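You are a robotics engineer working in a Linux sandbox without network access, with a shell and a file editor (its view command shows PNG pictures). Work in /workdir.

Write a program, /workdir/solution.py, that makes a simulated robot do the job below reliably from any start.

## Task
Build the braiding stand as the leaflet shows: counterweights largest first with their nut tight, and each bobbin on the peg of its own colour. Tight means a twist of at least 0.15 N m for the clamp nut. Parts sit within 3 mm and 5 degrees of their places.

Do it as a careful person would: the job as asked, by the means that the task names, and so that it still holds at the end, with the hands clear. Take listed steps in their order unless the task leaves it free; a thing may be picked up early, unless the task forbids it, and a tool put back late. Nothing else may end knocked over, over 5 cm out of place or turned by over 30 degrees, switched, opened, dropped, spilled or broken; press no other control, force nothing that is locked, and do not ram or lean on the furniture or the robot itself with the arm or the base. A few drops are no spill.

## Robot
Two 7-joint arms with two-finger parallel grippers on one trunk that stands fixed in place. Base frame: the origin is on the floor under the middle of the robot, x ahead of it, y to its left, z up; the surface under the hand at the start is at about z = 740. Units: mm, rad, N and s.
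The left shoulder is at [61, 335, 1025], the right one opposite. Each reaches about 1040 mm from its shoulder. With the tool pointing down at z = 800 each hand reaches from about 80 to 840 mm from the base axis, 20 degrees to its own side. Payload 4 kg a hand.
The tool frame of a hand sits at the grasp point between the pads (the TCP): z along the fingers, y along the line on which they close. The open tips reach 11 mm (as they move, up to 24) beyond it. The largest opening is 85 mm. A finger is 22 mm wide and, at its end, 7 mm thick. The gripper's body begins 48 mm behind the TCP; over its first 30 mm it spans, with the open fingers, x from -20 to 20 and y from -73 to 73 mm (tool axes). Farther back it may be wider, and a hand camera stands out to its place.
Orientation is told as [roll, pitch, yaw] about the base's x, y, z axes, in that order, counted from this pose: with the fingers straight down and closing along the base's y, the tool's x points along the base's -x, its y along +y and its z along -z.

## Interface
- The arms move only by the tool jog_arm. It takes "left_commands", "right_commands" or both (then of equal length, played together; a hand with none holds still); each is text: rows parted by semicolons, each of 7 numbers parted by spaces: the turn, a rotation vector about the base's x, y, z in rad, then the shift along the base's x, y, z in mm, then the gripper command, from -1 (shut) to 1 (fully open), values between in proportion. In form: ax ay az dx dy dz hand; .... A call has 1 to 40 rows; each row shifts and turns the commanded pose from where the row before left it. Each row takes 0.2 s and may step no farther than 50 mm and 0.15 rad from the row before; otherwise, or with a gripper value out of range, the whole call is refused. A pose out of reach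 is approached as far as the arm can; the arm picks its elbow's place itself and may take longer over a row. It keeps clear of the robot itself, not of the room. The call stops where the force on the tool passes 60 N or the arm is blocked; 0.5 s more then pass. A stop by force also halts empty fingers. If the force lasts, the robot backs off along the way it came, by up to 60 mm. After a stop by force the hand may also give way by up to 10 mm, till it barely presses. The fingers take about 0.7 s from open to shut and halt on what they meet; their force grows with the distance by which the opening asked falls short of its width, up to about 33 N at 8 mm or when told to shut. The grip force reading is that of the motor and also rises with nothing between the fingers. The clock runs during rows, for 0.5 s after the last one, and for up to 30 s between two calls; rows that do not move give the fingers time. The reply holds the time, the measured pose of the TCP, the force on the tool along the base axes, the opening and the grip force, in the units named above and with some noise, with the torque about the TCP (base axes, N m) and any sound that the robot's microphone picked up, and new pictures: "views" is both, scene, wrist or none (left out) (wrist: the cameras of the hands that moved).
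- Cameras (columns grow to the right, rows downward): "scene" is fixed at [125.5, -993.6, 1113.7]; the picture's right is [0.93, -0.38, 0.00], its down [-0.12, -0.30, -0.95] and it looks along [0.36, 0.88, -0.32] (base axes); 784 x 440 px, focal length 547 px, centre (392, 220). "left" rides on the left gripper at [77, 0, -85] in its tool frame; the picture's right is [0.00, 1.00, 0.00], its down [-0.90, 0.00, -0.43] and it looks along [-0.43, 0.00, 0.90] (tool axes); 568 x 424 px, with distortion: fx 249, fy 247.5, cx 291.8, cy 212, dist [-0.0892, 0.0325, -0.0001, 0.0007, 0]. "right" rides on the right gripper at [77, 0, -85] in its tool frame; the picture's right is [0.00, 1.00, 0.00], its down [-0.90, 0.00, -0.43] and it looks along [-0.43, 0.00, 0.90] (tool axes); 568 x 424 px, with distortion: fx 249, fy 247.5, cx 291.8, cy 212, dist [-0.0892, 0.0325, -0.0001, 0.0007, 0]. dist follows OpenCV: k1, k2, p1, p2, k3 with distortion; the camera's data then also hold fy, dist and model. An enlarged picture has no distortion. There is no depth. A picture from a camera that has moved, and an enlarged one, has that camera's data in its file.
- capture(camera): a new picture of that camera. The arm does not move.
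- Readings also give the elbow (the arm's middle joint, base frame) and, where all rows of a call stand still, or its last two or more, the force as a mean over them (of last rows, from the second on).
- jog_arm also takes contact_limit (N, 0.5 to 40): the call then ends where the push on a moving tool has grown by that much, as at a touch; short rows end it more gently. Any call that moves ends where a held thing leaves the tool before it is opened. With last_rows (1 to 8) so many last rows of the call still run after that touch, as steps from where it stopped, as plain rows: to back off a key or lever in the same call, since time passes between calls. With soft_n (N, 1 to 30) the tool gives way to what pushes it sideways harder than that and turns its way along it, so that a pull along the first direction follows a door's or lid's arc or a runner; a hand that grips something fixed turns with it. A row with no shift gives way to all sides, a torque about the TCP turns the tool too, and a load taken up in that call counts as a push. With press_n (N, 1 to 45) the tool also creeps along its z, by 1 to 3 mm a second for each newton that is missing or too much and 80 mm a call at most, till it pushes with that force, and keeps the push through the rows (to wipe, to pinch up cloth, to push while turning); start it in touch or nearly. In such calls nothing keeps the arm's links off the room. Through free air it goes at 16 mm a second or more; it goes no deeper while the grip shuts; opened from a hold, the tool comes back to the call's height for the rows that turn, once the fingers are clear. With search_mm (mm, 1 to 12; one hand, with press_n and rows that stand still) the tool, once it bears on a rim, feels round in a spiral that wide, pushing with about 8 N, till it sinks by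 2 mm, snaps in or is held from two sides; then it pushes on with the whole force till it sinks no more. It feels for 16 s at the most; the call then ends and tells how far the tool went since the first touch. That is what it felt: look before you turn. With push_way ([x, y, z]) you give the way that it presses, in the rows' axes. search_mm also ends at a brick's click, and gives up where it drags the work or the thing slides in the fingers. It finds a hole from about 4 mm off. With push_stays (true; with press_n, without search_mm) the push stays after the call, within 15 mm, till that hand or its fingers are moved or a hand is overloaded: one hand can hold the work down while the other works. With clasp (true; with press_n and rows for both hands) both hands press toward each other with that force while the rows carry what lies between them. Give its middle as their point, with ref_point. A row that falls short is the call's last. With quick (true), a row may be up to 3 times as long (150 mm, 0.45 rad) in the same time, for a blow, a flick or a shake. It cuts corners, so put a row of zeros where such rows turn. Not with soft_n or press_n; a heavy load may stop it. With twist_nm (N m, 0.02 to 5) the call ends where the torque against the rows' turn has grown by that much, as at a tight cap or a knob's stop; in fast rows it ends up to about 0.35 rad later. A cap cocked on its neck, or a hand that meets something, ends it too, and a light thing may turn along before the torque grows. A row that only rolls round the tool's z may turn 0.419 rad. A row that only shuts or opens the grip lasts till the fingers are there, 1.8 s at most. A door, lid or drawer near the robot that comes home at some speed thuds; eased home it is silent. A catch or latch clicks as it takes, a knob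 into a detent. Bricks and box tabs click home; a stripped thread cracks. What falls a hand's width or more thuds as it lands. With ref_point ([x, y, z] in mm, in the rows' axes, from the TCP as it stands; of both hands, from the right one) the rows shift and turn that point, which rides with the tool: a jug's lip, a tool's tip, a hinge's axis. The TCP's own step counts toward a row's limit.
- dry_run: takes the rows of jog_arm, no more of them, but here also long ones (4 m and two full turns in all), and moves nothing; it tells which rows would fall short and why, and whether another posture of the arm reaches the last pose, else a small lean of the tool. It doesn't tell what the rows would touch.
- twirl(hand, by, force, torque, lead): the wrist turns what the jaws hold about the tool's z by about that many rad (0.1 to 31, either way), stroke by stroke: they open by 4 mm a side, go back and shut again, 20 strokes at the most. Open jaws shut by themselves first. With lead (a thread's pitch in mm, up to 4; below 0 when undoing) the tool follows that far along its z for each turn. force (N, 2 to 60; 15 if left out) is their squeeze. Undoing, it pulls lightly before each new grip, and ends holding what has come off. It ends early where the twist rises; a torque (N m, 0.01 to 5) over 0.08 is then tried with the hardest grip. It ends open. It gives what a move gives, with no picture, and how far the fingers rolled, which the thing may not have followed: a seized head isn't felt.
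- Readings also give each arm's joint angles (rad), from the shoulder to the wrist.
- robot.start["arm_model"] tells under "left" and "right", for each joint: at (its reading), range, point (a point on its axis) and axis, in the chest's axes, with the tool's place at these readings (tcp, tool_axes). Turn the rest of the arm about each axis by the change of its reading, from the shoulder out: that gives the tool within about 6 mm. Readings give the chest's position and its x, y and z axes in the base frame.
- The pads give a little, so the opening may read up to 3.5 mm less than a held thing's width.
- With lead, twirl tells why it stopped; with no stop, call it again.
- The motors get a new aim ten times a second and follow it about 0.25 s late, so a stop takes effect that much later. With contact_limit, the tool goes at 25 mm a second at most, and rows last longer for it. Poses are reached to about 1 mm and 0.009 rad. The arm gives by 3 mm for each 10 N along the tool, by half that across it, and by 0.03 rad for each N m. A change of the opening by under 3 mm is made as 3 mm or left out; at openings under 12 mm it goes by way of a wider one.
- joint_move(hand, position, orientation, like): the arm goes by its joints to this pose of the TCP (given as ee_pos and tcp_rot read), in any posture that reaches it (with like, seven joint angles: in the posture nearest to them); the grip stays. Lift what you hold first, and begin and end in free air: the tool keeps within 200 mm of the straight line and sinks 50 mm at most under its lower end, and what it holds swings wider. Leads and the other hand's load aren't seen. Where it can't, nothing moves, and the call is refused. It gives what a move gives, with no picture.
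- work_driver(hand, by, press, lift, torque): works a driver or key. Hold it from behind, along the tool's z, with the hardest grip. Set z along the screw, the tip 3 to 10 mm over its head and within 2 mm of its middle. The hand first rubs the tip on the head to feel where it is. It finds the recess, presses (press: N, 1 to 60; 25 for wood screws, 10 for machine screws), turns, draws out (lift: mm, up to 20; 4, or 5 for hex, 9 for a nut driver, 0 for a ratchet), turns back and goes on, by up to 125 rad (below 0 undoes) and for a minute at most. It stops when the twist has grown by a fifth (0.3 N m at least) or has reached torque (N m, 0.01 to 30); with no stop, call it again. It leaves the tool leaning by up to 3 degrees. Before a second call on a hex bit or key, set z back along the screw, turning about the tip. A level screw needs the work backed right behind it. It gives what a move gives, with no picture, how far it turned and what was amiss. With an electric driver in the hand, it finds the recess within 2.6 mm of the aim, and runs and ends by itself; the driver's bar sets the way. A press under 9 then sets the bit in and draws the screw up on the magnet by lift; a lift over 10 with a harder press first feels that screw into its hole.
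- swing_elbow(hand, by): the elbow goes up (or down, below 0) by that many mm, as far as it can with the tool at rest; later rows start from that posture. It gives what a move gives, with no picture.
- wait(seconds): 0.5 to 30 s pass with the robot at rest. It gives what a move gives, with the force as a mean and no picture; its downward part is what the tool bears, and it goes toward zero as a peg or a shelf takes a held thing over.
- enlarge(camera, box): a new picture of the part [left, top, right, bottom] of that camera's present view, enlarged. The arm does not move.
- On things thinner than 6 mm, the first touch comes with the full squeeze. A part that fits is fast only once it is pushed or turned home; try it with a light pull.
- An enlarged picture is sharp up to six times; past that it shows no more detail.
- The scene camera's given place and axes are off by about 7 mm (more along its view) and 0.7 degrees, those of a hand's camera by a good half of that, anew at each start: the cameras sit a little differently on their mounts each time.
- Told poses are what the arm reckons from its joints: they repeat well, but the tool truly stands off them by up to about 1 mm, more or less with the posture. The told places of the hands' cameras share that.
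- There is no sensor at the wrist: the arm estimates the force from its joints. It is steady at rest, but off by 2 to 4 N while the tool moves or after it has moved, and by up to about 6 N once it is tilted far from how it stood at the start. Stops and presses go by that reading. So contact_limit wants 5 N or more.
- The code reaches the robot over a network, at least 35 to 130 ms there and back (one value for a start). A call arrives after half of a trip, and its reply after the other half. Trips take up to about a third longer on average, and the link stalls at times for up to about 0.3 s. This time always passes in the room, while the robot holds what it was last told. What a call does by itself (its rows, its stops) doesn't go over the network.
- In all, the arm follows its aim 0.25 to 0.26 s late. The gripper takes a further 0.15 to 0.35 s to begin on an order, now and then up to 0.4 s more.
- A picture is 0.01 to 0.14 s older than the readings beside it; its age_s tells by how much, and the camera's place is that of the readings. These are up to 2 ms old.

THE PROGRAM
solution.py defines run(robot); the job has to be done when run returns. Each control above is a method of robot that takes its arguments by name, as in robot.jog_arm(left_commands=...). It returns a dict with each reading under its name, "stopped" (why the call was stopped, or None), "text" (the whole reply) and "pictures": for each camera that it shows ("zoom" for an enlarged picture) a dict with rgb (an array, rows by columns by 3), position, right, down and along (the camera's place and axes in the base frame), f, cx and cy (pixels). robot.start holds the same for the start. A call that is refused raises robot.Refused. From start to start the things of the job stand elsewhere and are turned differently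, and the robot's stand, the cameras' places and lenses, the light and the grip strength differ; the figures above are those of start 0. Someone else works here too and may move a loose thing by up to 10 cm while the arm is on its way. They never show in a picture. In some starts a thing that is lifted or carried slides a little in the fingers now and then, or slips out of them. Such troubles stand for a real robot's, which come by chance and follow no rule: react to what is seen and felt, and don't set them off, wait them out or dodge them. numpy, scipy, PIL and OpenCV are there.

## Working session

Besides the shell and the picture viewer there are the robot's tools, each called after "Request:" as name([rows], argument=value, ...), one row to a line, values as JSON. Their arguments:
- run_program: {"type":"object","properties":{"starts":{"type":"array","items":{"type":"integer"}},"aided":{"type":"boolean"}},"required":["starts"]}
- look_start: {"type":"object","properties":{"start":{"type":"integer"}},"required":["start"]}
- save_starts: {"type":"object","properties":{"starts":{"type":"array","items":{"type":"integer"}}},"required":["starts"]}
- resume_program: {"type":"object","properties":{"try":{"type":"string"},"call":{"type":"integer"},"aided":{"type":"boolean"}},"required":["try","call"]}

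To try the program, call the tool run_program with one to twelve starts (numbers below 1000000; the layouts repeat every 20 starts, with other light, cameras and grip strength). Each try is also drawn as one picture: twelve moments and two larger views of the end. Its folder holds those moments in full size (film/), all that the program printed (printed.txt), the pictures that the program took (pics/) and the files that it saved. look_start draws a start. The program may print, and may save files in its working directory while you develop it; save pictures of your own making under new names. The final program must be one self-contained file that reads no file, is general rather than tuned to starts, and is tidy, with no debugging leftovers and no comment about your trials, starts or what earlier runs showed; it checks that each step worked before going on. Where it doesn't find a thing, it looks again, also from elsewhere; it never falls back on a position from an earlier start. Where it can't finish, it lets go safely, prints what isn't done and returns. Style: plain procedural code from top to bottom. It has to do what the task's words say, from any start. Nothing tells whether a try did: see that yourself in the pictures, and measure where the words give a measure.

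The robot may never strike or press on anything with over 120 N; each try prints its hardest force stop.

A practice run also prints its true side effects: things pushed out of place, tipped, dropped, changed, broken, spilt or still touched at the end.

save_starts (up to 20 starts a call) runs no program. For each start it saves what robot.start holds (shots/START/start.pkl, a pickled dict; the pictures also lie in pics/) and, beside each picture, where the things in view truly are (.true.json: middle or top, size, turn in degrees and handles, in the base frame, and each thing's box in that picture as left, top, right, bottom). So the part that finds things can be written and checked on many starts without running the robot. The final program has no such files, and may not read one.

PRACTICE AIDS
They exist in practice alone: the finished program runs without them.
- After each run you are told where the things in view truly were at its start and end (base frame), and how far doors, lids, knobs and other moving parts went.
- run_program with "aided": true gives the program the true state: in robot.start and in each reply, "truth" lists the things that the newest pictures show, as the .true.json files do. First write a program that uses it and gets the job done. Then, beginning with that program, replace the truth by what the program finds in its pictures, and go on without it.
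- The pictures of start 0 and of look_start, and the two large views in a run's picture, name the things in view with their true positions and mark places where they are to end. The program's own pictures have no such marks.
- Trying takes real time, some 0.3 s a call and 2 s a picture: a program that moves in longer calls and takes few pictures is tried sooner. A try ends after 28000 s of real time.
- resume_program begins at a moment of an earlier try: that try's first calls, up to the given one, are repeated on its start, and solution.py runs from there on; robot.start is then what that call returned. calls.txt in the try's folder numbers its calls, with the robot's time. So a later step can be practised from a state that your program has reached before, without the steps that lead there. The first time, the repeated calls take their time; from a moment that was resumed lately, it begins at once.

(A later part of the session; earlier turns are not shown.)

```bash
cd /workdir; cat dev/p5_skills.py
```

```text
# ---------------------------------------------------------------- taking a part
def measure_loose(view, thing):
    """Measures an upright loose thing in a close picture; tells whether it is there."""
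    kind = thing["kind"]
    turn = {"top": (90, 3), "nut": (15, 5), "rail": (6, 3)}.get(kind, (0, 1))
    reach = 16.5 if kind == "top" else 7.5
    stages = [([reach, reach, 0, 0, 0, 0], [1.5] * 6), ([1.5, 1.5, 0, 0, 0, turn[0]], [1.5] * 5 + [turn[1]]),
              ([1, 1, 0, 0, 0, turn[0] and 2], [0.5] * 5 + [1])]
    lean = 1.0 if kind == "leg" else 0.03
    foot, axes, on_edge = fit_part(view, kind, thing["at"], turn_z(thing["yaw"]), stages, [3, 3, 0.03, lean, lean, 5])
    if on_edge < 0.55:
        return False
    middle = foot + (165 if kind == "leg" else 0) * axes[:, 2]
    thing.update(at=np.array([*middle[:2], thing["at"][2]]), yaw=bearing(axes[:, 0]))
    return True


def approach(robot, job):
    """Brings a hand over the part and measures it there, again if it has moved; returns the plan and the part."""
    for _ in range(6):
        plan, thing = plan_step(job, loose_parts(robot, job))
        hand = plan["hand"]
        view = look_from(robot, hand, raised(plan["pick"], LOOK_HEIGHT), [plan["pick"]])
        if WORLD["last seen"] is None or thing["votes"][job["label"]] > 0.1:
            WORLD["last seen"] = thing["at"]
        note_sightings(view)
        if not any(other is thing and step["label"] == job["label"] for step, other in share_out()):
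            continue
        if thing["lean"]:
            return plan, thing
        if not measure_loose(view, thing) and not thing.get("fallen"):
            forget(thing)
            seek_fallen(robot, job, view)
            continue
        plan = plan_move(thing, plan["goal"], [hand])
        if plan and (abs(plan["pick"] - pose_now(hand)) < [25, 25, np.inf, 25, 9]).all():
            return plan, thing
    raise Trouble(f"the {job['name']} is not where it seemed to be")


def line_up(robot, hand, point, place, tolerance):
    """Shifts the tool till a point that rides with it is at a place, correcting what the joints leave over."""
    for gain in (1, 0.8, 0.6, 0.6, 0.5):
        position, axes = tool_now(hand)
        miss = place - position - axes @ point
        if np.hypot(*miss[:2]) < tolerance and abs(miss[2]) < 1.2:
            return
        if shift(robot, hand, gain * miss)["stopped"]:
            raise Trouble(f"the {hand} hand is blocked")


def check_colour(view, job, thing):
    """Makes sure, from close by, that the bobbin between the fingers has the colour that the step asks for."""
    votes = thread_votes(view, thing["at"])
    colour = max(votes, key=votes.get)
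    if votes[colour] > 2 * votes[job["label"]] + 10:
        WORLD["loose"].append({**thing, "votes": {colour: 5.0}})
        raise Trouble(f"the bobbin that looked {job['label']} is {colour}")


def grip(robot, job, plan, thing):
    """Brings the open fingers down round the part and shuts them on it."""
    hand, kind, pose, grasp = plan["hand"], job["kind"], plan["pick"], plan["grasp"]
    ARM[hand]["gap"] = open_gap(kind)
    over = 2 * RADIUS[kind] + 8 if thing["lean"] else HEIGHT[kind] - grasp["height"] + 28
    above = raised(pose, min(LOOK_HEIGHT, over))
    move(robot, hand, [above], step=25.0)
    line_up(robot, hand, np.zeros(3), above[:3], 0.8)
    rule_out(job["label"])
    forget(thing)
    move(robot, hand, [pose], step=5.0, contact_limit=10)
    gap = set_gap(robot, hand, 0.0, "wrist")
    if not -4.5 < gap - grip_width(kind) < 3:
        raise Trouble(f"the fingers shut to {gap:.1f} mm on the {job['name']}")
    view = picture_of(WORLD["reply"], hand)
    if kind == "bobbin" and not thing["lean"]:
        check_colour(view, job, thing)
    ARM[hand]["held"] = {**grip_on(thing, *tool_now(hand)), "height": grasp["height"]}
    ARM[hand]["held"]["foot"][1] = -grasp["offset"][1]
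    if not thing["lean"]:
        learn_grip(view)


def pick_up(robot, job):
    """Grips the part for a step and lifts it; returns the plan for it."""
    plan, thing = approach(robot, job)
    grip(robot, job, plan, thing)
    move(robot, plan["hand"], [raised(plan["pick"], lift_height(job["kind"]))], step=8.0)
    return plan


# ---------------------------------------------------------------- the part in the fingers
def held_part(hand):
    position, axes = tool_now(hand)
    held = ARM[hand]["held"]
    return held["kind"], position + axes @ held["foot"], axes @ held["axes"]


def fit_held(view, foot, axes, stages=(([0] * 6, [1] * 6),), free=True):
    """Fits the held part's outline in a picture; the guess and the result are in the tool's frame."""
    held, (position, tool) = ARM[view["hand"]]["held"], view["tool"]
    kind, give = held["kind"], 5 if free else 0.03
    spread = [5, 2, give, give, give, 3] if kind == "top" else [5, 1, give, 0.1, give, 1 if kind == "rail" else 10]
    stages = [([0] * 5 + [15], [1] * 5 + [3])] * (kind == "nut") + list(stages)
    foot, axes, on_edge = fit_part(view, kind, position + tool @ foot, tool @ axes, stages, spread, held["height"])
    return (foot - position) @ tool, tool.T @ axes, on_edge


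def learn_grip(view):
    """Notes where the part sits in the fingers, and how it looks there, while it still stands where it stood."""
    held = ARM[view["hand"]]["held"]
    turn = {"top": 4.5, "rail": 3}.get(held["kind"], 0)
    stages = [([3, 0, 0, 0, 0, turn], [0.5] * 5 + [1.5])]
    foot, axes, on_edge = fit_held(view, held["foot"], held["axes"], stages, False)
    if on_edge > 0.45:
        held.update(foot=foot, axes=axes)
    held["looks"] = fit_held(view, held["foot"], held["axes"])


def looks_the_same(view):
    """Whether the held part shows in a picture as it did before."""
    held = ARM[view["hand"]]["held"]
    if held["looks"] is None:
        return False
    before, now = held["looks"], fit_held(view, *held["looks"][:2])
    turn = np.degrees(Rotation.from_matrix(now[1] @ before[1].T).as_rotvec())
    first, second = [foot + held["height"] * axes[:, 2] - CAMERA_AT for foot, axes, _ in (before, now)]
    across = np.linalg.norm(np.cross(second, first)) / np.linalg.norm(first)
    return now[2] > before[2] - 0.2 and across < 0.6 and abs(turn[1]) < (1.2 if held["kind"] == "leg" else 3)


def slid_pose(view, swings):
    """Of all places to which the held part may have slid, with one of these swings, the one that lies best on edges."""
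    held, (position, tool) = ARM[view["hand"]]["held"], view["tool"]
    pivot = held["foot"] + held["height"] * held["axes"][:, 2]
    sight = (pivot - CAMERA_AT) * [1, 0, 1] / np.linalg.norm((pivot - CAMERA_AT)[::2])
    shifts = np.array([across * np.cross(sight, [0, 1, 0]) + along * sight
                       for across in np.arange(-36, 36, 0.8) for along in np.arange(-36, 36, 3)])
    drop, ahead = -shifts @ tool[2], shifts @ np.cross(tool[2], [0, 1, 0])
    shifts, options = shifts[(drop > -8) & (drop < SLACK[held["kind"]] + 8) & (abs(ahead) < 14)], []
    for swing in swings:
        axes = turn_y(swing) @ held["axes"]
        feet = pivot + shifts - held["height"] * axes[:, 2]
        points, tangents = part_outline(held["kind"], (CAMERA_AT - feet.mean(0)) @ axes)
        merits = edge_strength(view, position + (feet[:, None] + points @ axes.T) @ tool.T, tangents @ axes.T @ tool.T)
        options.append((merits.max(), feet[merits.argmax()], axes))
    return max(options, key=lambda option: option[0])[1:]


def measure_held(view):
    """Brings the part's place in the fingers up to date; tells whether its outline is plain to see there."""
    if looks_the_same(view):
        return True
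    held = ARM[view["hand"]]["held"]
    scale = 0.2 if held["kind"] == "leg" else 1.0
    stages = [([0.5, 0, 1, 0, 1.5 * scale, 0], [0.5] * 4 + [0.5 * scale] * 2)]
    options = [(fit_held(view, held["foot"], held["axes"], stages), 0.05)]
    for swings in np.arange(-48, 49, 3).reshape(-1, 3):
        options.append((fit_held(view, *slid_pose(view, swings * scale), stages), -0.003 * abs(swings[1])))
    fit, _ = max(options, key=lambda option: option[0][2] + option[1])
    plain = fit[2] > (0.55 if fit is options[0][0] or held["kind"] == "leg" else 0.75)
    if fit[2] > 0.45:
        held.update(foot=fit[0], axes=fit[1], looks=fit if plain else None)
    return plain


def holding_pose(hand, goal, near):
    """The roomiest pose of the tool, with a yaw near the given one, that has the held part at the goal."""
    held = ARM[hand]["held"]
    tilt = np.degrees(np.arctan2(held["axes"][0, 2], -held["axes"][2, 2]))
    yaws = near + np.arange(-240, 241, 2.5)
    if goal["lean"] or goal["seated"] and held["kind"] in ("rail", "top"):
        spin = 0 if goal["lean"] else bearing(tool_axes(0, tilt) @ held["axes"][:, 0])
        yaws = near + wrap(goal["yaw"] - spin - near, 180) + np.array([-180, 0, 180])
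    tilts = tilt + goal["lean"] * np.cos(np.radians(yaws - goal["yaw"]))
    poses = np.c_[np.zeros((len(yaws), 3)), yaws, tilts.clip(LEAST_TILT, MOST_TILT)]
    poses[:, :3] = goal["at"] - all_axes(poses) @ held["foot"]
    costs = pose_costs(hand, goal, poses, hover_height(goal), obstacles())
    costs += 0.3 * abs(yaws - near) + 3 * abs(tilts - poses[:, 4])
    return poses[costs.argmin()] if np.isfinite(costs.min()) else None


def bring_over(robot, job, hand, goal, near):
    """Carries the held part to above a goal and looks at it there; returns the picture."""
    pose = holding_pose(hand, goal, near)
    if pose is None:
        raise Trouble(f"the {hand} hand has no room to put the {job['name']} down")
    return look_from(robot, hand, raised(pose, hover_height(goal)), [pose])


# ---------------------------------------------------------------- putting a part in its place
def lower(robot, hand, level):
    """Lowers the held part toward a level till it meets something; returns how far above the level its foot ends."""
    shift(robot, hand, (level - 7 - held_part(hand)[1][2]) * UP, 3.0, contact_limit=7)
    return held_part(hand)[1][2] - level


def insert(robot, hand, job, pose, offset):
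    """Lines the held part up over its seat and slides it down; tells whether it went in."""
    held, seat, entry = ARM[hand]["held"], seat_of(job), job["entry"]
    allowed = {"nut": entry - 3.0, "leg": 6.5, "bobbin": 4.0, "rail": 4.0}.get(job["kind"], 2.5)
    move(robot, hand, [raised(pose, entry + 7)], step=10.0)
    line_up(robot, hand, held["foot"], seat["at"] + turn_z(pose[3]) @ [*offset, entry + 4], 0.35)
    left = lower(robot, hand, seat["at"][2])
    for width in (2, 3):
        if allowed < left < entry - 4 and job["kind"] != "leg":
            play(robot, hand, [np.zeros(6)] * 2, press_n=8, search_mm=width, push_way=[0, 0, -1])
            left = lower(robot, hand, seat["at"][2])
    if left > allowed and abs(left - entry) < 7:
        # The touch tells the part's height in the fingers, which the camera cannot tell along its line of sight.
        sight = held["foot"] - CAMERA_AT
        held["foot"] = held["foot"] + sight * (entry - left) / (tool_now(hand)[1] @ sight)[2]
    if left > allowed:
        shift(robot, hand, (entry + 10 - left) * UP, 8.0)
    return left <= allowed


def let_go(robot, hand, gap, rise):
    """Opens the fingers a little and draws the hand up; returns the picture from there."""
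    ARM[hand]["held"], WORLD["last seen"] = None, tool_now(hand)[0]
    set_gap(robot, hand, gap)
    return picture_of(move(robot, hand, [raised(pose_now(hand), rise)], step=15.0, rest=2, views="wrist"), hand)


def tighten(robot, hand, job):
    """Runs the nut down its thread till it is tight on the weights."""
    foot, ARM[hand]["held"] = ARM[hand]["held"]["foot"], None
    for _ in range(6):
        stop = noted(robot.twirl(hand=hand, by=31, force=15, torque=0.25, lead=1.0))["stopped"]
        if stop:
            break
    position, axes = tool_now(hand)
    left = (position + axes @ foot - seat_of(job)["at"])[2]
    if "torque asked for" not in str(stop) or left > 4:
        raise Trouble(f"the nut is not tight on the weights: it is {left:.1f} mm above them, and the stop was: {stop}")


def is_seated(view, job, height=0.0):
    """Whether a picture shows the part on its seat, or this much above it."""
    seat, view = seat_of(job), copy_of(view)
    for part in WORLD["built"]:
        points = on_base(*part["seat"]) + part_points(part["kind"]) @ axes_of(seat).T
        points = points[points[:, 2] > seat["at"][2] + HEIGHT[job["kind"]] - 1]
        if len(points):
            hide(view, points, 0)
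    stages = [([1.5, 1.5, 0, 0, 0, 15 * (job["kind"] == "nut")], [0.75] * 5 + [3])]
    foot, _, on_edge = fit_part(view, job["kind"], seat["at"] + height * UP, axes_of(seat), stages,
                                [2, 2, 0.03, 0.5, 0.5, 3])
    if job["kind"] == "nut" and share_at(view, "black", circle(foot + HEIGHT["nut"] * UP, 8, 16)[0])[0] < 0.4:
        return False
    return on_edge > (0.42 if job["kind"] == "rail" else 0.58) and apart(foot, seat["at"]) < 2.5


def leave_seated(robot, hand, job):
    """Tightens the part if it is the nut, lets go of it and checks that it sits on its seat."""
    if job["kind"] == "nut":
        tighten(robot, hand, job)
    rise = {"leg": 60, "top": 45, "rail": 45}.get(job["kind"], max(job["entry"], 35) + HOVER)
    if not is_seated(let_go(robot, hand, open_gap(job["kind"], job["kind"] != "nut"), rise), job):
        raise Trouble(f"the {job['name']} does not show on its seat")


def put_in(robot, job, hand, near):
    """Takes the held part to its seat and leaves it there. It is looked at anew before each try."""
    leg = job["kind"] == "leg"
    offsets = [(0, 0), (0, 0), (1, 0), (-1, 0), (0, 1), (0, -1), (2, 0), (-2, 0), (1, 1), (-1, -1), (1, -1), (-1, 1)]
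    for offset in np.array(offsets[:12 if leg else 6]) * (1.1 if leg else 1.7):
        view = bring_over(robot, job, hand, seat_of(job), near)
        if not measure_held(view):
            raise Trouble(f"the {job['name']} has slid askew in the fingers")
        if not refit_base(view, held_part(hand)):
            raise Trouble("the base is not where it was")
        pose = holding_pose(hand, seat_of(job), pose_now(hand)[3])
        if pose is None or abs(pose - pose_now(hand))[3:].max() > (40 if leg else 10):
            raise Trouble(f"the {job['name']} has swung round in the fingers")
        near = pose[3]
        if abs(pose - pose_now(hand))[3:].max() > 3:
            travel(robot, hand, raised(pose, job["entry"] + HOVER))
        if insert(robot, hand, job, pose, offset):
            return leave_seated(robot, hand, job)
    raise Trouble(f"the {job['name']} does not go in")


def set_down(robot, job, hand, goal, near):
    """Stands or lays the held part on the table. A leg that the hand cannot turn level turns between the pads."""
    measure_held(bring_over(robot, job, hand, goal, near))
    pose = holding_pose(hand, goal, pose_now(hand)[3])
    if pose is not None:
        travel(robot, hand, raised(pose, goal["entry"]))
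    position, axes = tool_now(hand)
    lowest = (position + hand_points(grip_width(job["kind"]), 12) @ axes.T)[:, 2].min()
    shift(robot, hand, (WORLD["table"] - 3 - lowest) * UP, 4.0, contact_limit=20 if goal["lean"] else 7)
    kind, foot, axes = held_part(hand)
    let_go(robot, hand, open_gap(kind), LOOK_HEIGHT)
    if not goal["lean"]:
        WORLD["loose"].append({**goal, "at": np.array([*foot[:2], WORLD["table"]]), "yaw": bearing(axes[:, 0]),
                               "score": 1.0, "sharpness": 0.0, "votes": {job["label"]: 2.0}, "set down": True})


# ---------------------------------------------------------------- after a mishap
def free_hand(robot, job, hand):
    """Sets down what a hand holds, or opens it, and draws it up out of the things."""
    if ARM[hand]["held"] is None:
        if pose_now(hand)[2] < WORLD["table"] + 240:
            set_gap(robot, hand, max(open_gap(job["kind"], True), WORLD["reply"][hand + "_finger_gap"]))
            shift(robot, hand, 50 * UP, 15.0)
        return
    kind, foot, _ = held_part(hand)
    seat, columns = seat_of(job), obstacles()
    level = seat["at"][2] + job["entry"] if apart(foot, seat["at"]) < 40 else WORLD["table"] + 15
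    shift(robot, hand, max(level + HOVER - foot[2], 0) * UP, 8.0)
    for lean, yaw in [(90.0, yaw) for yaw in (180.0, 120.0, 240.0)] if kind == "leg" else [(0.0, 0.0)]:
        for goal in table_goals(kind, lean, yaw, columns):
            pose = holding_pose(hand, goal, pose_now(hand)[3])
            if pose is not None and plan_route(hand, pose_now(hand), raised(pose, hover_height(goal)),
                                               grip_width(kind), ARM[hand]["held"], columns):
                return set_down(robot, job, hand, goal, pose[3])
    raise Trouble(f"there is no place to set the {job['name']} down")


def find_base_again(robot):
    """Looks for the base round its old place, and then all over the table."""
    views = []
    for spot in [None, None] + [(hand, survey_pose(hand, *spot)) for spot in SURVEY_SPOTS for hand in SIDE]:
        views.append(look_from(robot, *(spot or best_look(WORLD["base"][:3], 380, views))))
        before, WORLD["base"] = WORLD["base"], find_base(views)
        if WORLD["base"] is not None and refit_base(views[-1], spans=(12, 8, 5, 2.5)):
            return
        WORLD["base"] = before
    raise Trouble("the base is not in sight")


def is_done_after_all(robot, job):
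    """Checks where the base stands, and whether the part has come to its seat; a nut on the rod is tightened."""
    seat = seat_of(job)
    view = look_from(robot, *best_look(seat["at"] + HEIGHT[job["kind"]] * UP, 180))
    if not refit_base(view):
        find_base_again(robot)
        view = look_from(robot, *best_look(seat_of(job)["at"] + HEIGHT[job["kind"]] * UP, 180))
    if job["kind"] != "nut":
        return is_seated(view, job)
    for height in (0.0, 3.0, 6.0):
        nut = {**seat_of(job), "at": seat_of(job)["at"] + height * UP}
        plan = is_seated(view, job, height) and plan_move(nut, seat_of(job))
        if plan:
            look_from(robot, plan["hand"], raised(plan["pick"], LOOK_HEIGHT), [plan["pick"]])
            grip(robot, job, plan, nut)
            leave_seated(robot, plan["hand"], job)
            return True
    return False


# ---------------------------------------------------------------- the job
def begin(robot):
    """Gets to know the table; tells whether that worked."""
    WORLD.update({"reply": robot.start, "table": TABLE, "jobs": list_jobs(), "built": []})
    for _ in range(3):
        WORLD.update(base=None, leaflet=None, loose=[])
        for hand in SIDE:
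            ARM[hand] = {"mount": np.zeros(6), "calibrated": False, "gap": 85.0, "held": None, "missed": []}
        try:
            survey(robot)
            return True
        except (Trouble, robot.Refused) as trouble:
            print(f"Looking round: {trouble}")
    return False


def do_step(robot, job):
    """Brings one part to its seat, going on after mishaps; tells whether it got there."""
    began, upset = WORLD["reply"]["t"], False
    WORLD.update({"last seen": None, "searched": []})
    for _ in range(14):
        try:
            if upset:
                for hand in SIDE:
                    free_hand(robot, job, hand)
                if is_done_after_all(robot, job):
                    return True
            if WORLD["reply"]["t"] > began + 1000:
                break
            upset, plan = False, pick_up(robot, job)
            if plan["goal"]["seated"]:
                put_in(robot, job, plan["hand"], plan["put"][3])
                return True
            set_down(robot, job, plan["hand"], plan["goal"], plan["put"][3])
        except (Trouble, robot.Refused) as trouble:
            print(f"{job['name']}: {trouble}")
            upset = True
    return False


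def stand_clear(robot):
    """Lowers and lets go of anything that is still held, and takes both hands away from the work."""
    for hand in sorted(SIDE, key=lambda hand: abs(pose_now(hand)[1])):
        try:
            if ARM[hand]["held"] is not None:
                lower(robot, hand, WORLD["table"])
                let_go(robot, hand, open_gap(ARM[hand]["held"]["kind"]), LOOK_HEIGHT)
            park(robot, hand)
        except (Trouble, robot.Refused) as trouble:
            print(f"Standing clear: {trouble}")


def run(robot):
    if begin(robot):
        while WORLD["jobs"] and do_step(robot, WORLD["jobs"][0]):
            WORLD["built"].append(WORLD["jobs"].pop(0))
        stand_clear(robot)
    names = [job["name"] for job in WORLD["jobs"]]
    print("Not done: " + ", ".join(names) if names else "The braiding stand is built.")
```

```bash
cd /workdir; cat dev/hooks.py dev/build.py dev/ed.py dev/ol.py; awk 'length>120' dev/p*.py
```

```text
# ================================================================ DEV HOOKS
import pickle, traceback, time, base64, zlib, os, sys
np.set_printoptions(precision=1, suppress=True, linewidth=220)
_LOG, _N, _T = [], [0], {}
_TXT = open("dev.txt", "w"); _p0 = print
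def dp(*a):
    _p0(f"[{_N[0]} t{WORLD.get('reply', {}).get('t', 0):.0f}]", *a, file=_TXT, flush=True)
class _Robot:
    def __init__(s, r): s._r, s.start, s.Refused = r, r.start, r.Refused
    def __getattr__(s, name):
        def f(**k):
            _N[0] += 1
            r = getattr(s._r, name)(**k)
            h = k.get("hand") or ("left" if "left_commands" in k else "right")
            opts = {a: b for a, b in k.items() if "commands" not in a and a not in ("views", "like", "position", "orientation")}
            if h + "_ee_pos" in r:
                dp("   ", name, h[0], len(k.get(h + "_commands", "").split(";")), opts or "", np.array(r[h + "_ee_pos"]), "F", np.array(r[h + "_wrist_force"]), "gap", r[h + "_finger_gap"], "q", np.array(r[h + "_joint angles"]), (r["stopped"] or "").split("; the commanded")[0].replace("the force on the tool changed by as much as was asked", "TOUCH"))
            extra = [l for l in r["text"].split("\n") if l and not l.startswith(("t:", "left_", "right_", "chest", "truth", "stopped")) and "joints allow" not in l]
            if extra and (name != "dry_run" or any("fall short" in a for a in r)) and (name != "jog_arm" or r["stopped"] or k.get("views") == "none"): dp("      text:", " | ".join(extra)[:600])
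            rec = {a: b for a, b in r.items() if a != "pictures"}
            rec["pictures"] = {a: {**b, "rgb": np.asarray(b["rgb"], np.uint8)} for a, b in r.get("pictures", {}).items()}
            if rec["pictures"]: _LOG.append((_N[0], name, rec))
            for t in r.get("truth", []) or []: _T[t["name"], tuple(t["centre"])] = t
            return r
        return f
def _wrap(name, after=None, before=None):
    g = globals(); f = g[name]
    def w(*a, **k):
        if before: before(*a, **k)
        t0 = time.process_time(); r = f(*a, **k)
        if after: after(r, time.process_time() - t0, *a, **k)
        return r
    g[name] = w
def _draw(view, outline, tag):
    im = np.asarray(view["reply"]["pictures"][view["hand"]]["rgb"], np.uint8)[..., ::-1].copy()
    im[view["free"] == 0] = im[view["free"] == 0] // 2 + np.array([50, 0, 0], np.uint8)
    px = project(view, outline); k = 2
    lo = np.clip(px.min(0) - 50, 0, [500, 380]).astype(int); hi = np.clip(px.max(0) + 50, lo + 20, [568, 424]).astype(int)
    k = int(np.clip(560 / (hi - lo).max(), 1, 4))
    im = cv2.resize(im[lo[1]:hi[1], lo[0]:hi[0]], None, fx=k, fy=k, interpolation=cv2.INTER_CUBIC)
    for p in (px - lo + 0.5) * k - 0.5:
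        if abs(p).max() < 4000: cv2.circle(im, (int(p[0] * 16), int(p[1] * 16)), 12, (255, 0, 255), -1, cv2.LINE_AA, 4)
    cv2.imwrite(f"fit_{_N[0]:03d}_{tag}.jpg", im, [1, 92])
def _after_fit(r, dt, view, kind, foot, axes, *a):
    fr = turn_z(bearing(view["tool"][1][:, 1]) - 90)
    dp("fit", kind, "foot", r[0], "d", (r[0] - foot) @ fr, "rot", np.degrees(Rotation.from_matrix(r[1] @ axes.T).as_rotvec()) @ fr, "edge %.2f cpu %.1f" % (r[2], dt))
    _draw(view, r[0] + part_outline(kind, (view["origin"] - r[0]) @ r[1])[0] @ r[1].T, kind.replace(" ", ""))
_wrap("fit_part", _after_fit)
_B = [None]
_wrap("refit_base", lambda r, dt, view, *a, **k: dp("base", r, np.round(WORLD["base"], 2).tolist(), "d", np.round(WORLD["base"] - _B[0], 2).tolist()), lambda *a, **k: _B.__setitem__(0, WORLD["base"].copy()))
_wrap("calibrate", lambda r, dt, h, v: dp("calibrate", h, WORLD["base"], ARM[h]["mount"]))
_wrap("plan_step", lambda r, dt, job, th: dp("plan", job["name"], r[0]["hand"], r[0]["grasp"]["tilt"], r[0]["grasp"]["offset"], r[0]["pick"], r[0]["put"], "cost %.0f" % r[0]["cost"], "" if r[0]["goal"]["seated"] else "RELAY", "cpu %.1f" % dt))
_wrap("route_to", lambda r, dt, h, g: (len(r) > 1 or dt > 1) and dp("route", len(r), np.array(r)[:, 2], "cpu %.1f" % dt))
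_H = [None]
def _near_truth(v, mid, reach=30):
    ts = sorted(v["reply"].get("truth") or [], key=lambda t: np.linalg.norm(t["centre"] - mid))
    return ts[0] if ts and np.linalg.norm(ts[0]["centre"] - mid) < reach else None
def _held_truth(r, dt, v):
    kind, foot, axes = held_part(v["hand"]); h = ARM[v["hand"]]["held"]
    mid = foot + axes[:, 2] * HEIGHT[kind] / 2; t = _near_truth(v, mid)
    fr = turn_z(bearing(v["tool"][1][:, 1]) - 90)
    dp("held", r, *(("SLID", h["foot"] - _H[0]) if abs(h["foot"] - _H[0]).max() > 0 else ()), "lean %.1f" % np.degrees(np.arccos(min(1, axes[2, 2]))), *(("TRUE d", (t["centre"] - mid) @ fr, "tilt", t.get("tilt")) if t else ()), "cpu %.1f" % dt)
_wrap("measure_held", _held_truth, lambda v: _H.__setitem__(0, ARM[v["hand"]]["held"]["foot"].copy()))
_wrap("stray_places", lambda r, dt, v, job: dp("stray", np.array(r).round().tolist()))
_wrap("best_look", lambda r, dt, p, *a: dp("look at", p, r[0], r[1]))
def _fallen(r, dt, views, kind, near, columns):
    mid = r["at"] + axes_of(r)[:, 2] * HEIGHT[kind] / 2; t = _near_truth(views[-1], mid, 60)
    dp("FALLEN", kind, "mid", mid, "yaw %.0f lean %.0f score %.2f cpu %.1f" % (r["yaw"], r["lean"], r["score"], dt), *(("TRUE d", t["centre"] - mid, t["name"], "tilt", t.get("tilt")) if t else ()))
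    for k, v in enumerate(views): _draw(v, mid + facets(kind)[0] @ axes_of(r).T, f"fallen{k}")
_wrap("fit_fallen", _fallen)
_wrap("falls_short", lambda r, dt, *a: r and dp("WOULD FALL SHORT"))
_wrap("lower", lambda r, dt, robot, h, l: dp("lowered, left %.1f" % r, "foot off", (held_part(h)[1] - seat_of(WORLD["jobs"][0])["at"]) @ turn_z(pose_now(h)[3])))
_wrap("is_seated", lambda r, dt, v, j, *a: dp("seated", j["name"], r))
def print(*a, _p=print):
    _p(*a); dp("PRINT", *a)
def _state():
    return pickle.dumps(({k: v for k, v in WORLD.items() if k != "reply"}, ARM))
def _ckpt(robot, job):
    dp("==== STEP", job["name"]); open(f"state_{_N[0]:03d}.pkl", "wb").write(_state())
_wrap("pick_up", None, _ckpt)
_wrap("survey", lambda r, dt, robot: dp("survey cpu %.0f" % dt, WORLD["leaflet"], "edge", WORLD["edge"], [(j["label"], *np.round(t["at"][:2]).astype(int).tolist(), round(float(t["votes"][j["label"]]), 1)) for j, t in share_out()], len(WORLD["loose"])))
_run = run
def run(robot):
    robot = _Robot(robot)
    try:
        if _RESUME:
            _N[0], blob = _RESUME
            w, a = pickle.loads(zlib.decompress(base64.b64decode(blob))); WORLD.update(w, reply=robot.start); ARM.update(a)
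            globals()["begin"] = lambda robot: True
        exec(_EXTRA, globals())
        _run(robot)
    except BaseException as e:
        dp(traceback.format_exc()); print("EXC", repr(e)[:200])
    finally:
        dp("END calls", _N[0], "cpu %.0f" % time.process_time())
        pickle.dump(_LOG, open("log.pkl", "wb")); open("state_end.pkl", "wb").write(_state())
"""build.py [clean] | [resume RUN CALL] [extra FILE]"""
import sys,glob,base64,zlib
a=sys.argv[1:]
src=''.join(open(f).read().rstrip('\n')+'\n\n\n' for f in sorted(glob.glob('/workdir/dev/p[0-9]_*.py'))).rstrip('\n')+'\n'
open('/workdir/dev/lib.py','w').write(src)
if 'clean' not in a:
    res=None; extra=''
    if 'resume' in a:
        run,call=a[a.index('resume')+1:][:2]
        res=(int(call),base64.b64encode(zlib.compress(open(f'/workdir/runs/{run}/state_{int(call):03d}.pkl','rb').read())).decode())
    if 'extra' in a: extra=open(a[a.index('extra')+1]).read()
    src+=open('/workdir/dev/hooks.py').read()+f'_RESUME={res!r}\n_EXTRA={extra!r}\n'
open('/workdir/solution.py','w').write(src)
compile(src,'solution.py','exec'); print('built',src.count('\n'),'lines')
def rep(f,*pairs):
    f='/workdir/dev/'+f; s=open(f).read()
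    for a,b in pairs:
        assert a in s,(f,a)
        s=s.replace(a,b)
    open(f,'w').write(s)
def between(f,a,b,new):
    f='/workdir/dev/'+f; s=open(f).read(); i=s.index(a); j=s.index(b,i) if b else len(s)
    open(f,'w').write(s[:i]+new+s[j:])
import pickle,glob,sys,time
exec(open('/workdir/dev/lib.py').read())
np.set_printoptions(precision=2,suppress=True,linewidth=200)
def load_run(run,state='end'):
    w,a=pickle.load(open(f'/workdir/runs/{run}/state_{state}.pkl','rb')); WORLD.clear(); WORLD.update(w); ARM.update(a)
    WORLD.setdefault('edge',200); WORLD.setdefault('searched',[]); [ARM[h].setdefault('missed',[]) for h in ARM]
    return {n:r for n,_,r in pickle.load(open(f'/workdir/runs/{run}/log.pkl','rb'))}
def view_of(r):
    h=[k for k in r['pictures'] if k in SIDE][0]; WORLD['reply']=r
    return make_view(r,h,r['pictures'][h])
def crop(view,pts=None,k=5,box=None,gain=1.0):
    im=np.asarray(view['reply']['pictures'][view['hand']]['rgb'],np.uint8)[...,::-1].copy()
    im=(255*(im/255.)**gain).astype(np.uint8)
    px=project(view,pts) if pts is not None else np.zeros((0,2))
    lo,hi=(np.array(box[:2]),np.array(box[2:])) if box else (np.maximum(px.min(0)-15,0).astype(int),(px.max(0)+15).astype(int))
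    im=cv2.resize(im[lo[1]:hi[1],lo[0]:hi[0]],None,fx=k,fy=k,interpolation=cv2.INTER_CUBIC)
    for p in (px-lo+0.5)*k-0.5:
        if abs(p).max()<4000: cv2.circle(im,(int(p[0]*16),int(p[1]*16)),14,(255,0,255),-1,cv2.LINE_AA,4)
    return im
def save(ims,name='/tmp/a.png',cols=None):
    cols=cols or len(ims); rows=[]
    for k in range(0,len(ims),cols):
        h=max(i.shape[0] for i in ims[k:k+cols]); rows.append(np.hstack([np.pad(i,((0,h-i.shape[0]),(0,4),(0,0))) for i in ims[k:k+cols]]))
    w=max(r.shape[1] for r in rows); cv2.imwrite(name,np.vstack([np.pad(r,((0,4),(0,w-r.shape[1]),(0,0))) for r in rows]))
```

```bash
cd /workdir; python3 dev/build.py
```

```text
built 2010 lines
```

Request:
run_program(starts=[42,51,44,45,54,55,57,58], aided=true)

```text
start 42: the program ran to its end; ended at 1151 s after 455 calls; force stops 0; side effects: none; picture: runs/020_start42/film.png
truly, at the start (base frame, mm): round stand base middle [582.0, -93.0, 776.0], turned -88.0 degrees; largest counterweight middle [459.0, -279.0, 744.0], turned 34.0 degrees; large counterweight middle [553.0, -274.0, 744.0], turned 122.0 degrees; small counterweight middle [448.0, -445.0, 744.0], turned -101.0 degrees; smallest counterweight middle [631.0, -268.0, 744.0], turned 41.0 degrees; stand leg middle [739.0, -273.0, 835.0], turned -92.0 degrees; stand leg middle [737.0, -327.0, 835.0], turned -92.0 degrees; stand leg middle [736.0, -381.0, 835.0], turned -92.0 degrees; stand leg middle [734.0, -435.0, 835.0], turned -92.0 degrees; leg rail middle [528.0, -555.0, 747.0], turned -32.0 degrees; leg rail middle [599.0, -354.0, 747.0], turned -109.0 degrees; weighted bobbin middle [748.0, 11.0, 759.0], turned 174.0 degrees; weighted bobbin middle [494.0, 183.0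, 759.0], turned 41.0 degrees; weighted bobbin middle [668.0, 341.0, 759.0], turned 155.0 degrees; weighted bobbin middle [564.0, 100.0, 759.0], turned 66.0 degrees; weighted bobbin middle [555.0, 340.0, 759.0], turned -173.0 degrees
truly, at the end (base frame, mm): round stand base middle [582.0, -93.0, 776.0], turned -88.0 degrees; largest counterweight middle [582.0, -94.0, 768.0], turned 33.0 degrees; large counterweight middle [582.0, -93.0, 777.0], turned 125.0 degrees; small counterweight middle [582.0, -93.0, 786.0], turned -102.0 degrees; smallest counterweight middle [581.0, -94.0, 795.0], turned 29.0 degrees; stand leg middle [616.0, -134.0, 840.0], turned -90.0 degrees; stand leg middle [613.0, -50.0, 840.0], turned -90.0 degrees; stand leg middle [547.0, -53.0, 840.0], turned -90.0 degrees; stand leg middle [550.0, -136.0, 840.0], turned -89.0 degrees; leg rail middle [583.0, -136.0, 856.0], turned -88.0 degrees; leg rail middle [580.0, -51.0, 856.0], turned -88.0 degrees; weighted bobbin middle [623.0, -182.0, 783.0], turned -143.0 degrees; weighted bobbin middle [674.0, -128.0, 783.0], turned -26.0 degrees; weighted bobbin middle [671.0, -53.0, 783.0], turned 42.0 degrees; weighted bobbin middle [616.0, -1.0, 783.0], turned 127.0 degrees; weighted bobbin middle [542.0, -4.0, 783.0], turned -19.0 degrees
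smallest weight: the smallest weight has left the fingers
rail 2: the rail has left the fingers
teal bobbin: the left arm has no free way to [ 490.  500. 1085.]
green bobbin: the bobbin has left the fingers
The braiding stand is built.

start 51: the program ran to its end; ended at 1155 s after 426 calls; force stops 0; side effects: none; picture: runs/020_start51/film.png
truly, at the start (base frame, mm): round stand base middle [479.0, -57.0, 776.0], turned -82.0 degrees; largest counterweight middle [256.0, -68.0, 744.0], turned -2.0 degrees; large counterweight middle [271.0, -158.0, 744.0], turned -65.0 degrees; small counterweight middle [378.0, -288.0, 744.0], turned 35.0 degrees; smallest counterweight middle [253.0, -338.0, 744.0], turned 51.0 degrees; stand leg middle [596.0, -292.0, 835.0], turned -111.0 degrees; stand leg middle [576.0, -342.0, 835.0], turned -111.0 degrees; stand leg middle [556.0, -392.0, 835.0], turned -111.0 degrees; stand leg middle [536.0, -443.0, 835.0], turned -111.0 degrees; leg rail middle [316.0, -536.0, 747.0], turned -73.0 degrees; leg rail middle [373.0, -379.0, 747.0], turned 118.0 degrees; weighted bobbin middle [492.0, 272.0, 759.0], turned 16.0 degrees; weighted bobbin middle [482.0, 133.0, 759.0], turned -138.0 degrees; weighted bobbin middle [295.0, 76.0, 759.0], turned 160.0 degrees; weighted bobbin middle [413.0, 435.0, 759.0], turned -32.0 degrees; weighted bobbin middle [288.0, 438.0, 759.0], turned 139.0 degrees
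truly, at the end (base frame, mm): round stand base middle [479.0, -57.0, 776.0], turned -82.0 degrees; largest counterweight middle [480.0, -57.0, 768.0], turned -4.0 degrees; large counterweight middle [479.0, -57.0, 777.0], turned -67.0 degrees; small counterweight middle [479.0, -57.0, 786.0], turned 22.0 degrees; smallest counterweight middle [479.0, -57.0, 795.0], turned 52.0 degrees; stand leg middle [506.0, -11.0, 840.0], turned -114.0 degrees; stand leg middle [518.0, -94.0, 840.0], turned -112.0 degrees; stand leg middle [440.0, -20.0, 840.0], turned -114.0 degrees; stand leg middle [452.0, -103.0, 840.0], turned -114.0 degrees; leg rail middle [485.0, -98.0, 856.0], turned -83.0 degrees; leg rail middle [474.0, -15.0, 856.0], turned 98.0 degrees; weighted bobbin middle [528.0, -142.0, 783.0], turned 19.0 degrees; weighted bobbin middle [574.0, -82.0, 783.0], turned -126.0 degrees; weighted bobbin middle [564.0, -7.0, 783.0], turned 150.0 degrees; weighted bobbin middle [504.0, 38.0, 783.0], turned 36.0 degrees; weighted bobbin middle [430.0, 28.0, 783.0], turned -144.0 degrees
small weight: the small weight has left the fingers
small weight: the fingers shut to 0.0 mm on the small weight
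The braiding stand is built.

start 44: the program ran to its end; ended at 1113 s after 428 calls; force stops 0; side effects: none; picture: runs/020_start44/film.png
truly, at the start (base frame, mm): round stand base middle [498.0, -55.0, 776.0], turned 176.0 degrees; largest counterweight middle [399.0, -350.0, 744.0], turned 170.0 degrees; large counterweight middle [419.0, -505.0, 744.0], turned 75.0 degrees; small counterweight middle [403.0, -260.0, 744.0], turned 85.0 degrees; smallest counterweight middle [356.0, -443.0, 744.0], turned 88.0 degrees; stand leg middle [695.0, -131.0, 835.0], turned -88.0 degrees; stand leg middle [697.0, -185.0, 835.0], turned -88.0 degrees; stand leg middle [698.0, -239.0, 835.0], turned -88.0 degrees; stand leg middle [700.0, -293.0, 835.0], turned -88.0 degrees; leg rail middle [522.0, -479.0, 747.0], turned -63.0 degrees; leg rail middle [589.0, -296.0, 747.0], turned -170.0 degrees; weighted bobbin middle [439.0, 168.0, 759.0], turned 142.0 degrees; weighted bobbin middle [466.0, 294.0, 759.0], turned 7.0 degrees; weighted bobbin middle [480.0, 477.0, 759.0], turned 96.0 degrees; weighted bobbin middle [604.0, 423.0, 759.0], turned -64.0 degrees; weighted bobbin middle [508.0, 129.0, 759.0], turned 19.0 degrees
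truly, at the end (base frame, mm): round stand base middle [498.0, -55.0, 776.0], turned 176.0 degrees; largest counterweight middle [498.0, -55.0, 768.0], turned 171.0 degrees; large counterweight middle [498.0, -55.0, 777.0], turned 76.0 degrees; small counterweight middle [498.0, -55.0, 786.0], turned 90.0 degrees; smallest counterweight middle [498.0, -55.0, 795.0], turned 90.0 degrees; stand leg middle [458.0, -19.0, 840.0], turned -88.0 degrees; stand leg middle [454.0, -85.0, 840.0], turned -88.0 degrees; stand leg middle [537.0, -91.0, 840.0], turned -87.0 degrees; stand leg middle [542.0, -25.0, 840.0], turned -88.0 degrees; leg rail middle [456.0, -52.0, 856.0], turned -4.0 degrees; leg rail middle [540.0, -58.0, 856.0], turned 176.0 degrees; weighted bobbin middle [404.0, -86.0, 783.0], turned 22.0 degrees; weighted bobbin middle [454.0, -143.0, 783.0], turned -68.0 degrees; weighted bobbin middle [529.0, -148.0, 783.0], turned 57.0 degrees; weighted bobbin middle [585.0, -98.0, 783.0], turned -57.0 degrees; weighted bobbin middle [591.0, -24.0, 783.0], turned 75.0 degrees
top: the left arm stopped 15 mm short: stopped in row 8 (left hand): the force on the tool changed by as much as was asked; the commanded pose now lies on the row's line, as far along as the tool got
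The braiding stand is built.

start 45: the program ran to its end; ended at 1047 s after 389 calls; force stops 0; side effects: none; picture: runs/020_start45/film.png
truly, at the start (base frame, mm): round stand base middle [483.0, -4.0, 776.0], turned -167.0 degrees; largest counterweight middle [319.0, -274.0, 744.0], turned -121.0 degrees; large counterweight middle [470.0, -287.0, 744.0], turned -58.0 degrees; small counterweight middle [356.0, -421.0, 744.0], turned -175.0 degrees; smallest counterweight middle [385.0, -520.0, 744.0], turned 24.0 degrees; stand leg middle [562.0, -207.0, 835.0], turned -94.0 degrees; stand leg middle [558.0, -260.0, 835.0], turned -94.0 degrees; stand leg middle [554.0, -314.0, 835.0], turned -94.0 degrees; stand leg middle [550.0, -368.0, 835.0], turned -94.0 degrees; leg rail middle [489.0, -474.0, 747.0], turned -137.0 degrees; leg rail middle [348.0, -194.0, 747.0], turned -99.0 degrees; weighted bobbin middle [346.0, 339.0, 759.0], turned -72.0 degrees; weighted bobbin middle [391.0, 504.0, 759.0], turned 146.0 degrees; weighted bobbin middle [403.0, 410.0, 759.0], turned 47.0 degrees; weighted bobbin middle [308.0, 457.0, 759.0], turned -131.0 degrees; weighted bobbin middle [257.0, 184.0, 759.0], turned -178.0 degrees
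truly, at the end (base frame, mm): round stand base middle [483.0, -4.0, 776.0], turned -167.0 degrees; largest counterweight middle [483.0, -4.0, 768.0], turned -123.0 degrees; large counterweight middle [483.0, -4.0, 777.0], turned -60.0 degrees; small counterweight middle [483.0, -4.0, 786.0], turned -178.0 degrees; smallest counterweight middle [483.0, -4.0, 795.0], turned 22.0 degrees; stand leg middle [531.0, -28.0, 840.0], turned -86.0 degrees; stand leg middle [449.0, -46.0, 840.0], turned -96.0 degrees; stand leg middle [517.0, 37.0, 840.0], turned -96.0 degrees; stand leg middle [435.0, 19.0, 840.0], turned -97.0 degrees; leg rail middle [525.0, 5.0, 856.0], turned -167.0 degrees; leg rail middle [442.0, -13.0, 856.0], turned -167.0 degrees; weighted bobbin middle [403.0, -60.0, 783.0], turned 165.0 degrees; weighted bobbin middle [466.0, -101.0, 783.0], turned 89.0 degrees; weighted bobbin middle [539.0, -84.0, 783.0], turned 121.0 degrees; weighted bobbin middle [579.0, -21.0, 783.0], turned -138.0 degrees; weighted bobbin middle [563.0, 52.0, 783.0], turned -135.0 degrees
The braiding stand is built.

start 54: the program ran to its end; ended at 1052 s after 391 calls; force stops 0; side effects: none; picture: runs/020_start54/film.png
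truly, at the start (base frame, mm): round stand base middle [540.0, 15.0, 776.0], turned -90.0 degrees; largest counterweight middle [554.0, -372.0, 744.0], turned 108.0 degrees; large counterweight middle [569.0, -231.0, 744.0], turned 87.0 degrees; small counterweight middle [404.0, -389.0, 744.0], turned -161.0 degrees; smallest counterweight middle [468.0, -314.0, 744.0], turned -177.0 degrees; stand leg middle [645.0, -205.0, 835.0], turned -86.0 degrees; stand leg middle [649.0, -259.0, 835.0], turned -86.0 degrees; stand leg middle [653.0, -313.0, 835.0], turned -86.0 degrees; stand leg middle [656.0, -367.0, 835.0], turned -86.0 degrees; leg rail middle [442.0, -206.0, 747.0], turned -8.0 degrees; leg rail middle [365.0, -117.0, 747.0], turned -168.0 degrees; weighted bobbin middle [507.0, 401.0, 759.0], turned -90.0 degrees; weighted bobbin middle [346.0, 241.0, 759.0], turned -57.0 degrees; weighted bobbin middle [393.0, 382.0, 759.0], turned -3.0 degrees; weighted bobbin middle [354.0, 464.0, 759.0], turned 31.0 degrees; weighted bobbin middle [503.0, 528.0, 759.0], turned -3.0 degrees
truly, at the end (base frame, mm): round stand base middle [540.0, 15.0, 776.0], turned -90.0 degrees; largest counterweight middle [540.0, 16.0, 768.0], turned 109.0 degrees; large counterweight middle [540.0, 15.0, 777.0], turned 88.0 degrees; small counterweight middle [540.0, 15.0, 786.0], turned -165.0 degrees; smallest counterweight middle [540.0, 15.0, 795.0], turned -176.0 degrees; stand leg middle [573.0, -27.0, 840.0], turned -87.0 degrees; stand leg middle [507.0, 57.0, 840.0], turned -76.0 degrees; stand leg middle [507.0, -27.0, 840.0], turned -86.0 degrees; leg rail middle [540.0, -27.0, 856.0], turned -90.0 degrees; weighted bobbin middle [578.0, -75.0, 783.0],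 turned -35.0 degrees; weighted bobbin middle [630.0, -22.0, 783.0], turned -30.0 degrees; weighted bobbin middle [631.0, 53.0, 783.0], turned -3.0 degrees; weighted bobbin middle [578.0, 106.0, 783.0], turned 91.0 degrees; weighted bobbin middle [502.0, 106.0, 783.0], turned 47.0 degrees; weighted bobbin middle [449.0, 53.0, 783.0], turned 59.0 degrees; weighted bobbin middle [449.0, -23.0, 783.0], turned -134.0 degrees
small weight: the fingers shut to 0.0 mm on the small weight
The braiding stand is built.

start 55: the program ran to its end; ended at 1096 s after 424 calls; force stops 0; side effects: none; picture: runs/020_start55/film.png
truly, at the start (base frame, mm): round stand base middle [516.0, -28.0, 776.0], turned -87.0 degrees; largest counterweight middle [417.0, -417.0, 744.0], turned -36.0 degrees; large counterweight middle [428.0, -235.0, 744.0], turned 28.0 degrees; small counterweight middle [343.0, -151.0, 744.0], turned -158.0 degrees; smallest counterweight middle [527.0, -449.0, 744.0], turned -23.0 degrees; stand leg middle [651.0, -279.0, 835.0], turned -81.0 degrees; stand leg middle [659.0, -333.0, 835.0], turned -81.0 degrees; stand leg middle [667.0, -386.0, 835.0], turned -81.0 degrees; stand leg middle [675.0, -440.0, 835.0], turned -81.0 degrees; leg rail middle [516.0, -527.0, 747.0], turned -74.0 degrees; leg rail middle [563.0, -324.0, 747.0], turned -163.0 degrees; weighted bobbin middle [578.0, 149.0, 759.0], turned -157.0 degrees; weighted bobbin middle [390.0, 164.0, 759.0], turned 153.0 degrees; weighted bobbin middle [474.0, 455.0, 759.0], turned -69.0 degrees; weighted bobbin middle [508.0, 175.0, 759.0], turned -99.0 degrees; weighted bobbin middle [617.0, 396.0, 759.0], turned 130.0 degrees
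truly, at the end (base frame, mm): round stand base middle [515.0, -28.0, 776.0], turned -87.0 degrees; largest counterweight middle [515.0, -27.0, 768.0], turned -37.0 degrees; large counterweight middle [515.0, -28.0, 777.0], turned 26.0 degrees; small counterweight middle [515.0, -28.0, 786.0], turned -161.0 degrees; smallest counterweight middle [515.0, -27.0, 795.0], turned -25.0 degrees; stand leg middle [546.0, 16.0, 840.0], turned -83.0 degrees; stand leg middle [550.0, -68.0, 840.0], turned -84.0 degrees; stand leg middle [480.0, 13.0, 840.0], turned -79.0 degrees; stand leg middle [484.0, -71.0, 840.0], turned -84.0 degrees; leg rail middle [517.0, -70.0, 856.0], turned -87.0 degrees; leg rail middle [513.0, 15.0, 856.0], turned -87.0 degrees; weighted bobbin middle [557.0, -116.0, 783.0], turned -164.0 degrees; weighted bobbin middle [607.0, -60.0, 783.0], turned -126.0 degrees; weighted bobbin middle [603.0, 15.0, 783.0], turned 174.0 degrees; weighted bobbin middle [548.0, 65.0, 783.0], turned -36.0 degrees; weighted bobbin middle [473.0, 61.0, 783.0], turned -28.0 degrees
nut: the fingers shut to 0.0 mm on the nut
nut: the nut is not tight on the weights: it is 4.8 mm above them, and the stop was: the twist at the wrist rose to the torque asked for
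nut: the nut is not tight on the weights: it is 6.1 mm above them, and the stop was: the twist at the wrist rose to the torque asked for
nut: the nut is not tight on the weights: it is 5.9 mm above them, and the stop was: the twist at the wrist rose to the torque asked for
The braiding stand is built.

start 57: the program ran to its end; ended at 1087 s after 426 calls; force stops 0; side effects: none; picture: runs/020_start57/film.png
truly, at the start (base frame, mm): round stand base middle [563.0, 82.0, 776.0], turned -81.0 degrees; largest counterweight middle [442.0, -116.0, 744.0], turned 159.0 degrees; large counterweight middle [370.0, -243.0, 744.0], turned -54.0 degrees; small counterweight middle [357.0, -360.0, 744.0], turned -45.0 degrees; smallest counterweight middle [428.0, -391.0, 744.0], turned -24.0 degrees; stand leg middle [665.0, -112.0, 835.0], turned -94.0 degrees; stand leg middle [661.0, -166.0, 835.0], turned -94.0 degrees; stand leg middle [658.0, -220.0, 835.0], turned -94.0 degrees; stand leg middle [654.0, -274.0, 835.0], turned -94.0 degrees; leg rail middle [467.0, -227.0, 747.0], turned 57.0 degrees; leg rail middle [554.0, -332.0, 747.0], turned 69.0 degrees; weighted bobbin middle [453.0, 416.0, 759.0], turned 56.0 degrees; weighted bobbin middle [415.0, 522.0, 759.0], turned 136.0 degrees; weighted bobbin middle [478.0, 264.0, 759.0], turned 66.0 degrees; weighted bobbin middle [351.0, 470.0, 759.0], turned 101.0 degrees; weighted bobbin middle [375.0, 239.0, 759.0], turned -87.0 degrees
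truly, at the end (base frame, mm): round stand base middle [563.0, 82.0, 776.0], turned -81.0 degrees; largest counterweight middle [564.0, 82.0, 768.0], turned 157.0 degrees; large counterweight middle [563.0, 82.0, 777.0], turned -54.0 degrees; stand leg middle [602.0, 45.0, 840.0], turned -95.0 degrees; stand leg middle [524.0, 118.0, 840.0], turned -81.0 degrees; stand leg middle [537.0, 35.0, 840.0], turned -95.0 degrees; leg rail middle [570.0, 40.0, 856.0], turned 99.0 degrees; weighted bobbin middle [615.0, -2.0, 783.0], turned 59.0 degrees; weighted bobbin middle [587.0, 177.0, 783.0], turned -168.0 degrees; weighted bobbin middle [513.0, 166.0, 783.0], turned 35.0 degrees; weighted bobbin middle [469.0, 105.0, 783.0], turned -150.0 degrees; weighted bobbin middle [480.0, 31.0, 783.0], turned 145.0 degrees; weighted bobbin middle [540.0, -14.0, 783.0], turned 71.0 degrees; ring top middle [564.0, 82.0, 928.0], turned -81.0 degrees
large weight: the large weight has left the fingers
purple bobbin: the bobbin has left the fingers
red bobbin: the red bobbin does not show on its seat
The braiding stand is built.

start 58: the program ran to its end; ended at 1062 s after 389 calls; force stops 0; side effects: none; picture: runs/020_start58/film.png
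truly, at the start (base frame, mm): round stand base middle [475.0, 87.0, 776.0], turned -90.0 degrees; largest counterweight middle [383.0, -438.0, 744.0], turned -14.0 degrees; large counterweight middle [400.0, -293.0, 744.0], turned 168.0 degrees; small counterweight middle [726.0, -252.0, 744.0], turned 53.0 degrees; smallest counterweight middle [550.0, -392.0, 744.0], turned -54.0 degrees; stand leg middle [593.0, -90.0, 835.0], turned -92.0 degrees; stand leg middle [592.0, -144.0, 835.0], turned -92.0 degrees; stand leg middle [590.0, -198.0, 835.0], turned -92.0 degrees; stand leg middle [588.0, -252.0, 835.0], turned -92.0 degrees; leg rail middle [437.0, -163.0, 747.0], turned -75.0 degrees; leg rail middle [324.0, -177.0, 747.0], turned 74.0 degrees; weighted bobbin middle [455.0, 326.0, 759.0], turned -162.0 degrees; weighted bobbin middle [602.0, 277.0, 759.0], turned 66.0 degrees; weighted bobbin middle [386.0, 286.0, 759.0], turned 125.0 degrees; weighted bobbin middle [465.0, 388.0, 759.0], turned 88.0 degrees; weighted bobbin middle [355.0, 647.0, 759.0], turned 9.0 degrees
truly, at the end (base frame, mm): round stand base middle [475.0, 87.0, 776.0], turned -90.0 degrees; largest counterweight middle [474.0, 87.0, 768.0], turned -13.0 degrees; large counterweight middle [474.0, 87.0, 777.0], turned 168.0 degrees; small counterweight middle [475.0, 87.0, 786.0], turned 55.0 degrees; smallest counterweight middle [475.0, 87.0, 795.0], turned -54.0 degrees; stand leg middle [507.0, 129.0, 840.0], turned -92.0 degrees; stand leg middle [507.0, 46.0, 840.0], turned -92.0 degrees; stand leg middle [442.0, 129.0, 840.0], turned -92.0 degrees; stand leg middle [442.0, 45.0, 840.0], turned -92.0 degrees; leg rail middle [474.0, 130.0, 856.0], turned -90.0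 degrees; leg rail middle [475.0, 46.0, 856.0], turned 90.0 degrees; weighted bobbin middle [513.0, -3.0, 783.0], turned 78.0 degrees; weighted bobbin middle [566.0, 50.0, 783.0], turned 73.0 degrees; weighted bobbin middle [512.0, 178.0, 783.0], turned 127.0 degrees; weighted bobbin middle [437.0, 178.0, 783.0], turned 144.0 degrees; weighted bobbin middle [384.0, 124.0, 783.0], turned -28.0 degrees
The braiding stand is built.
```

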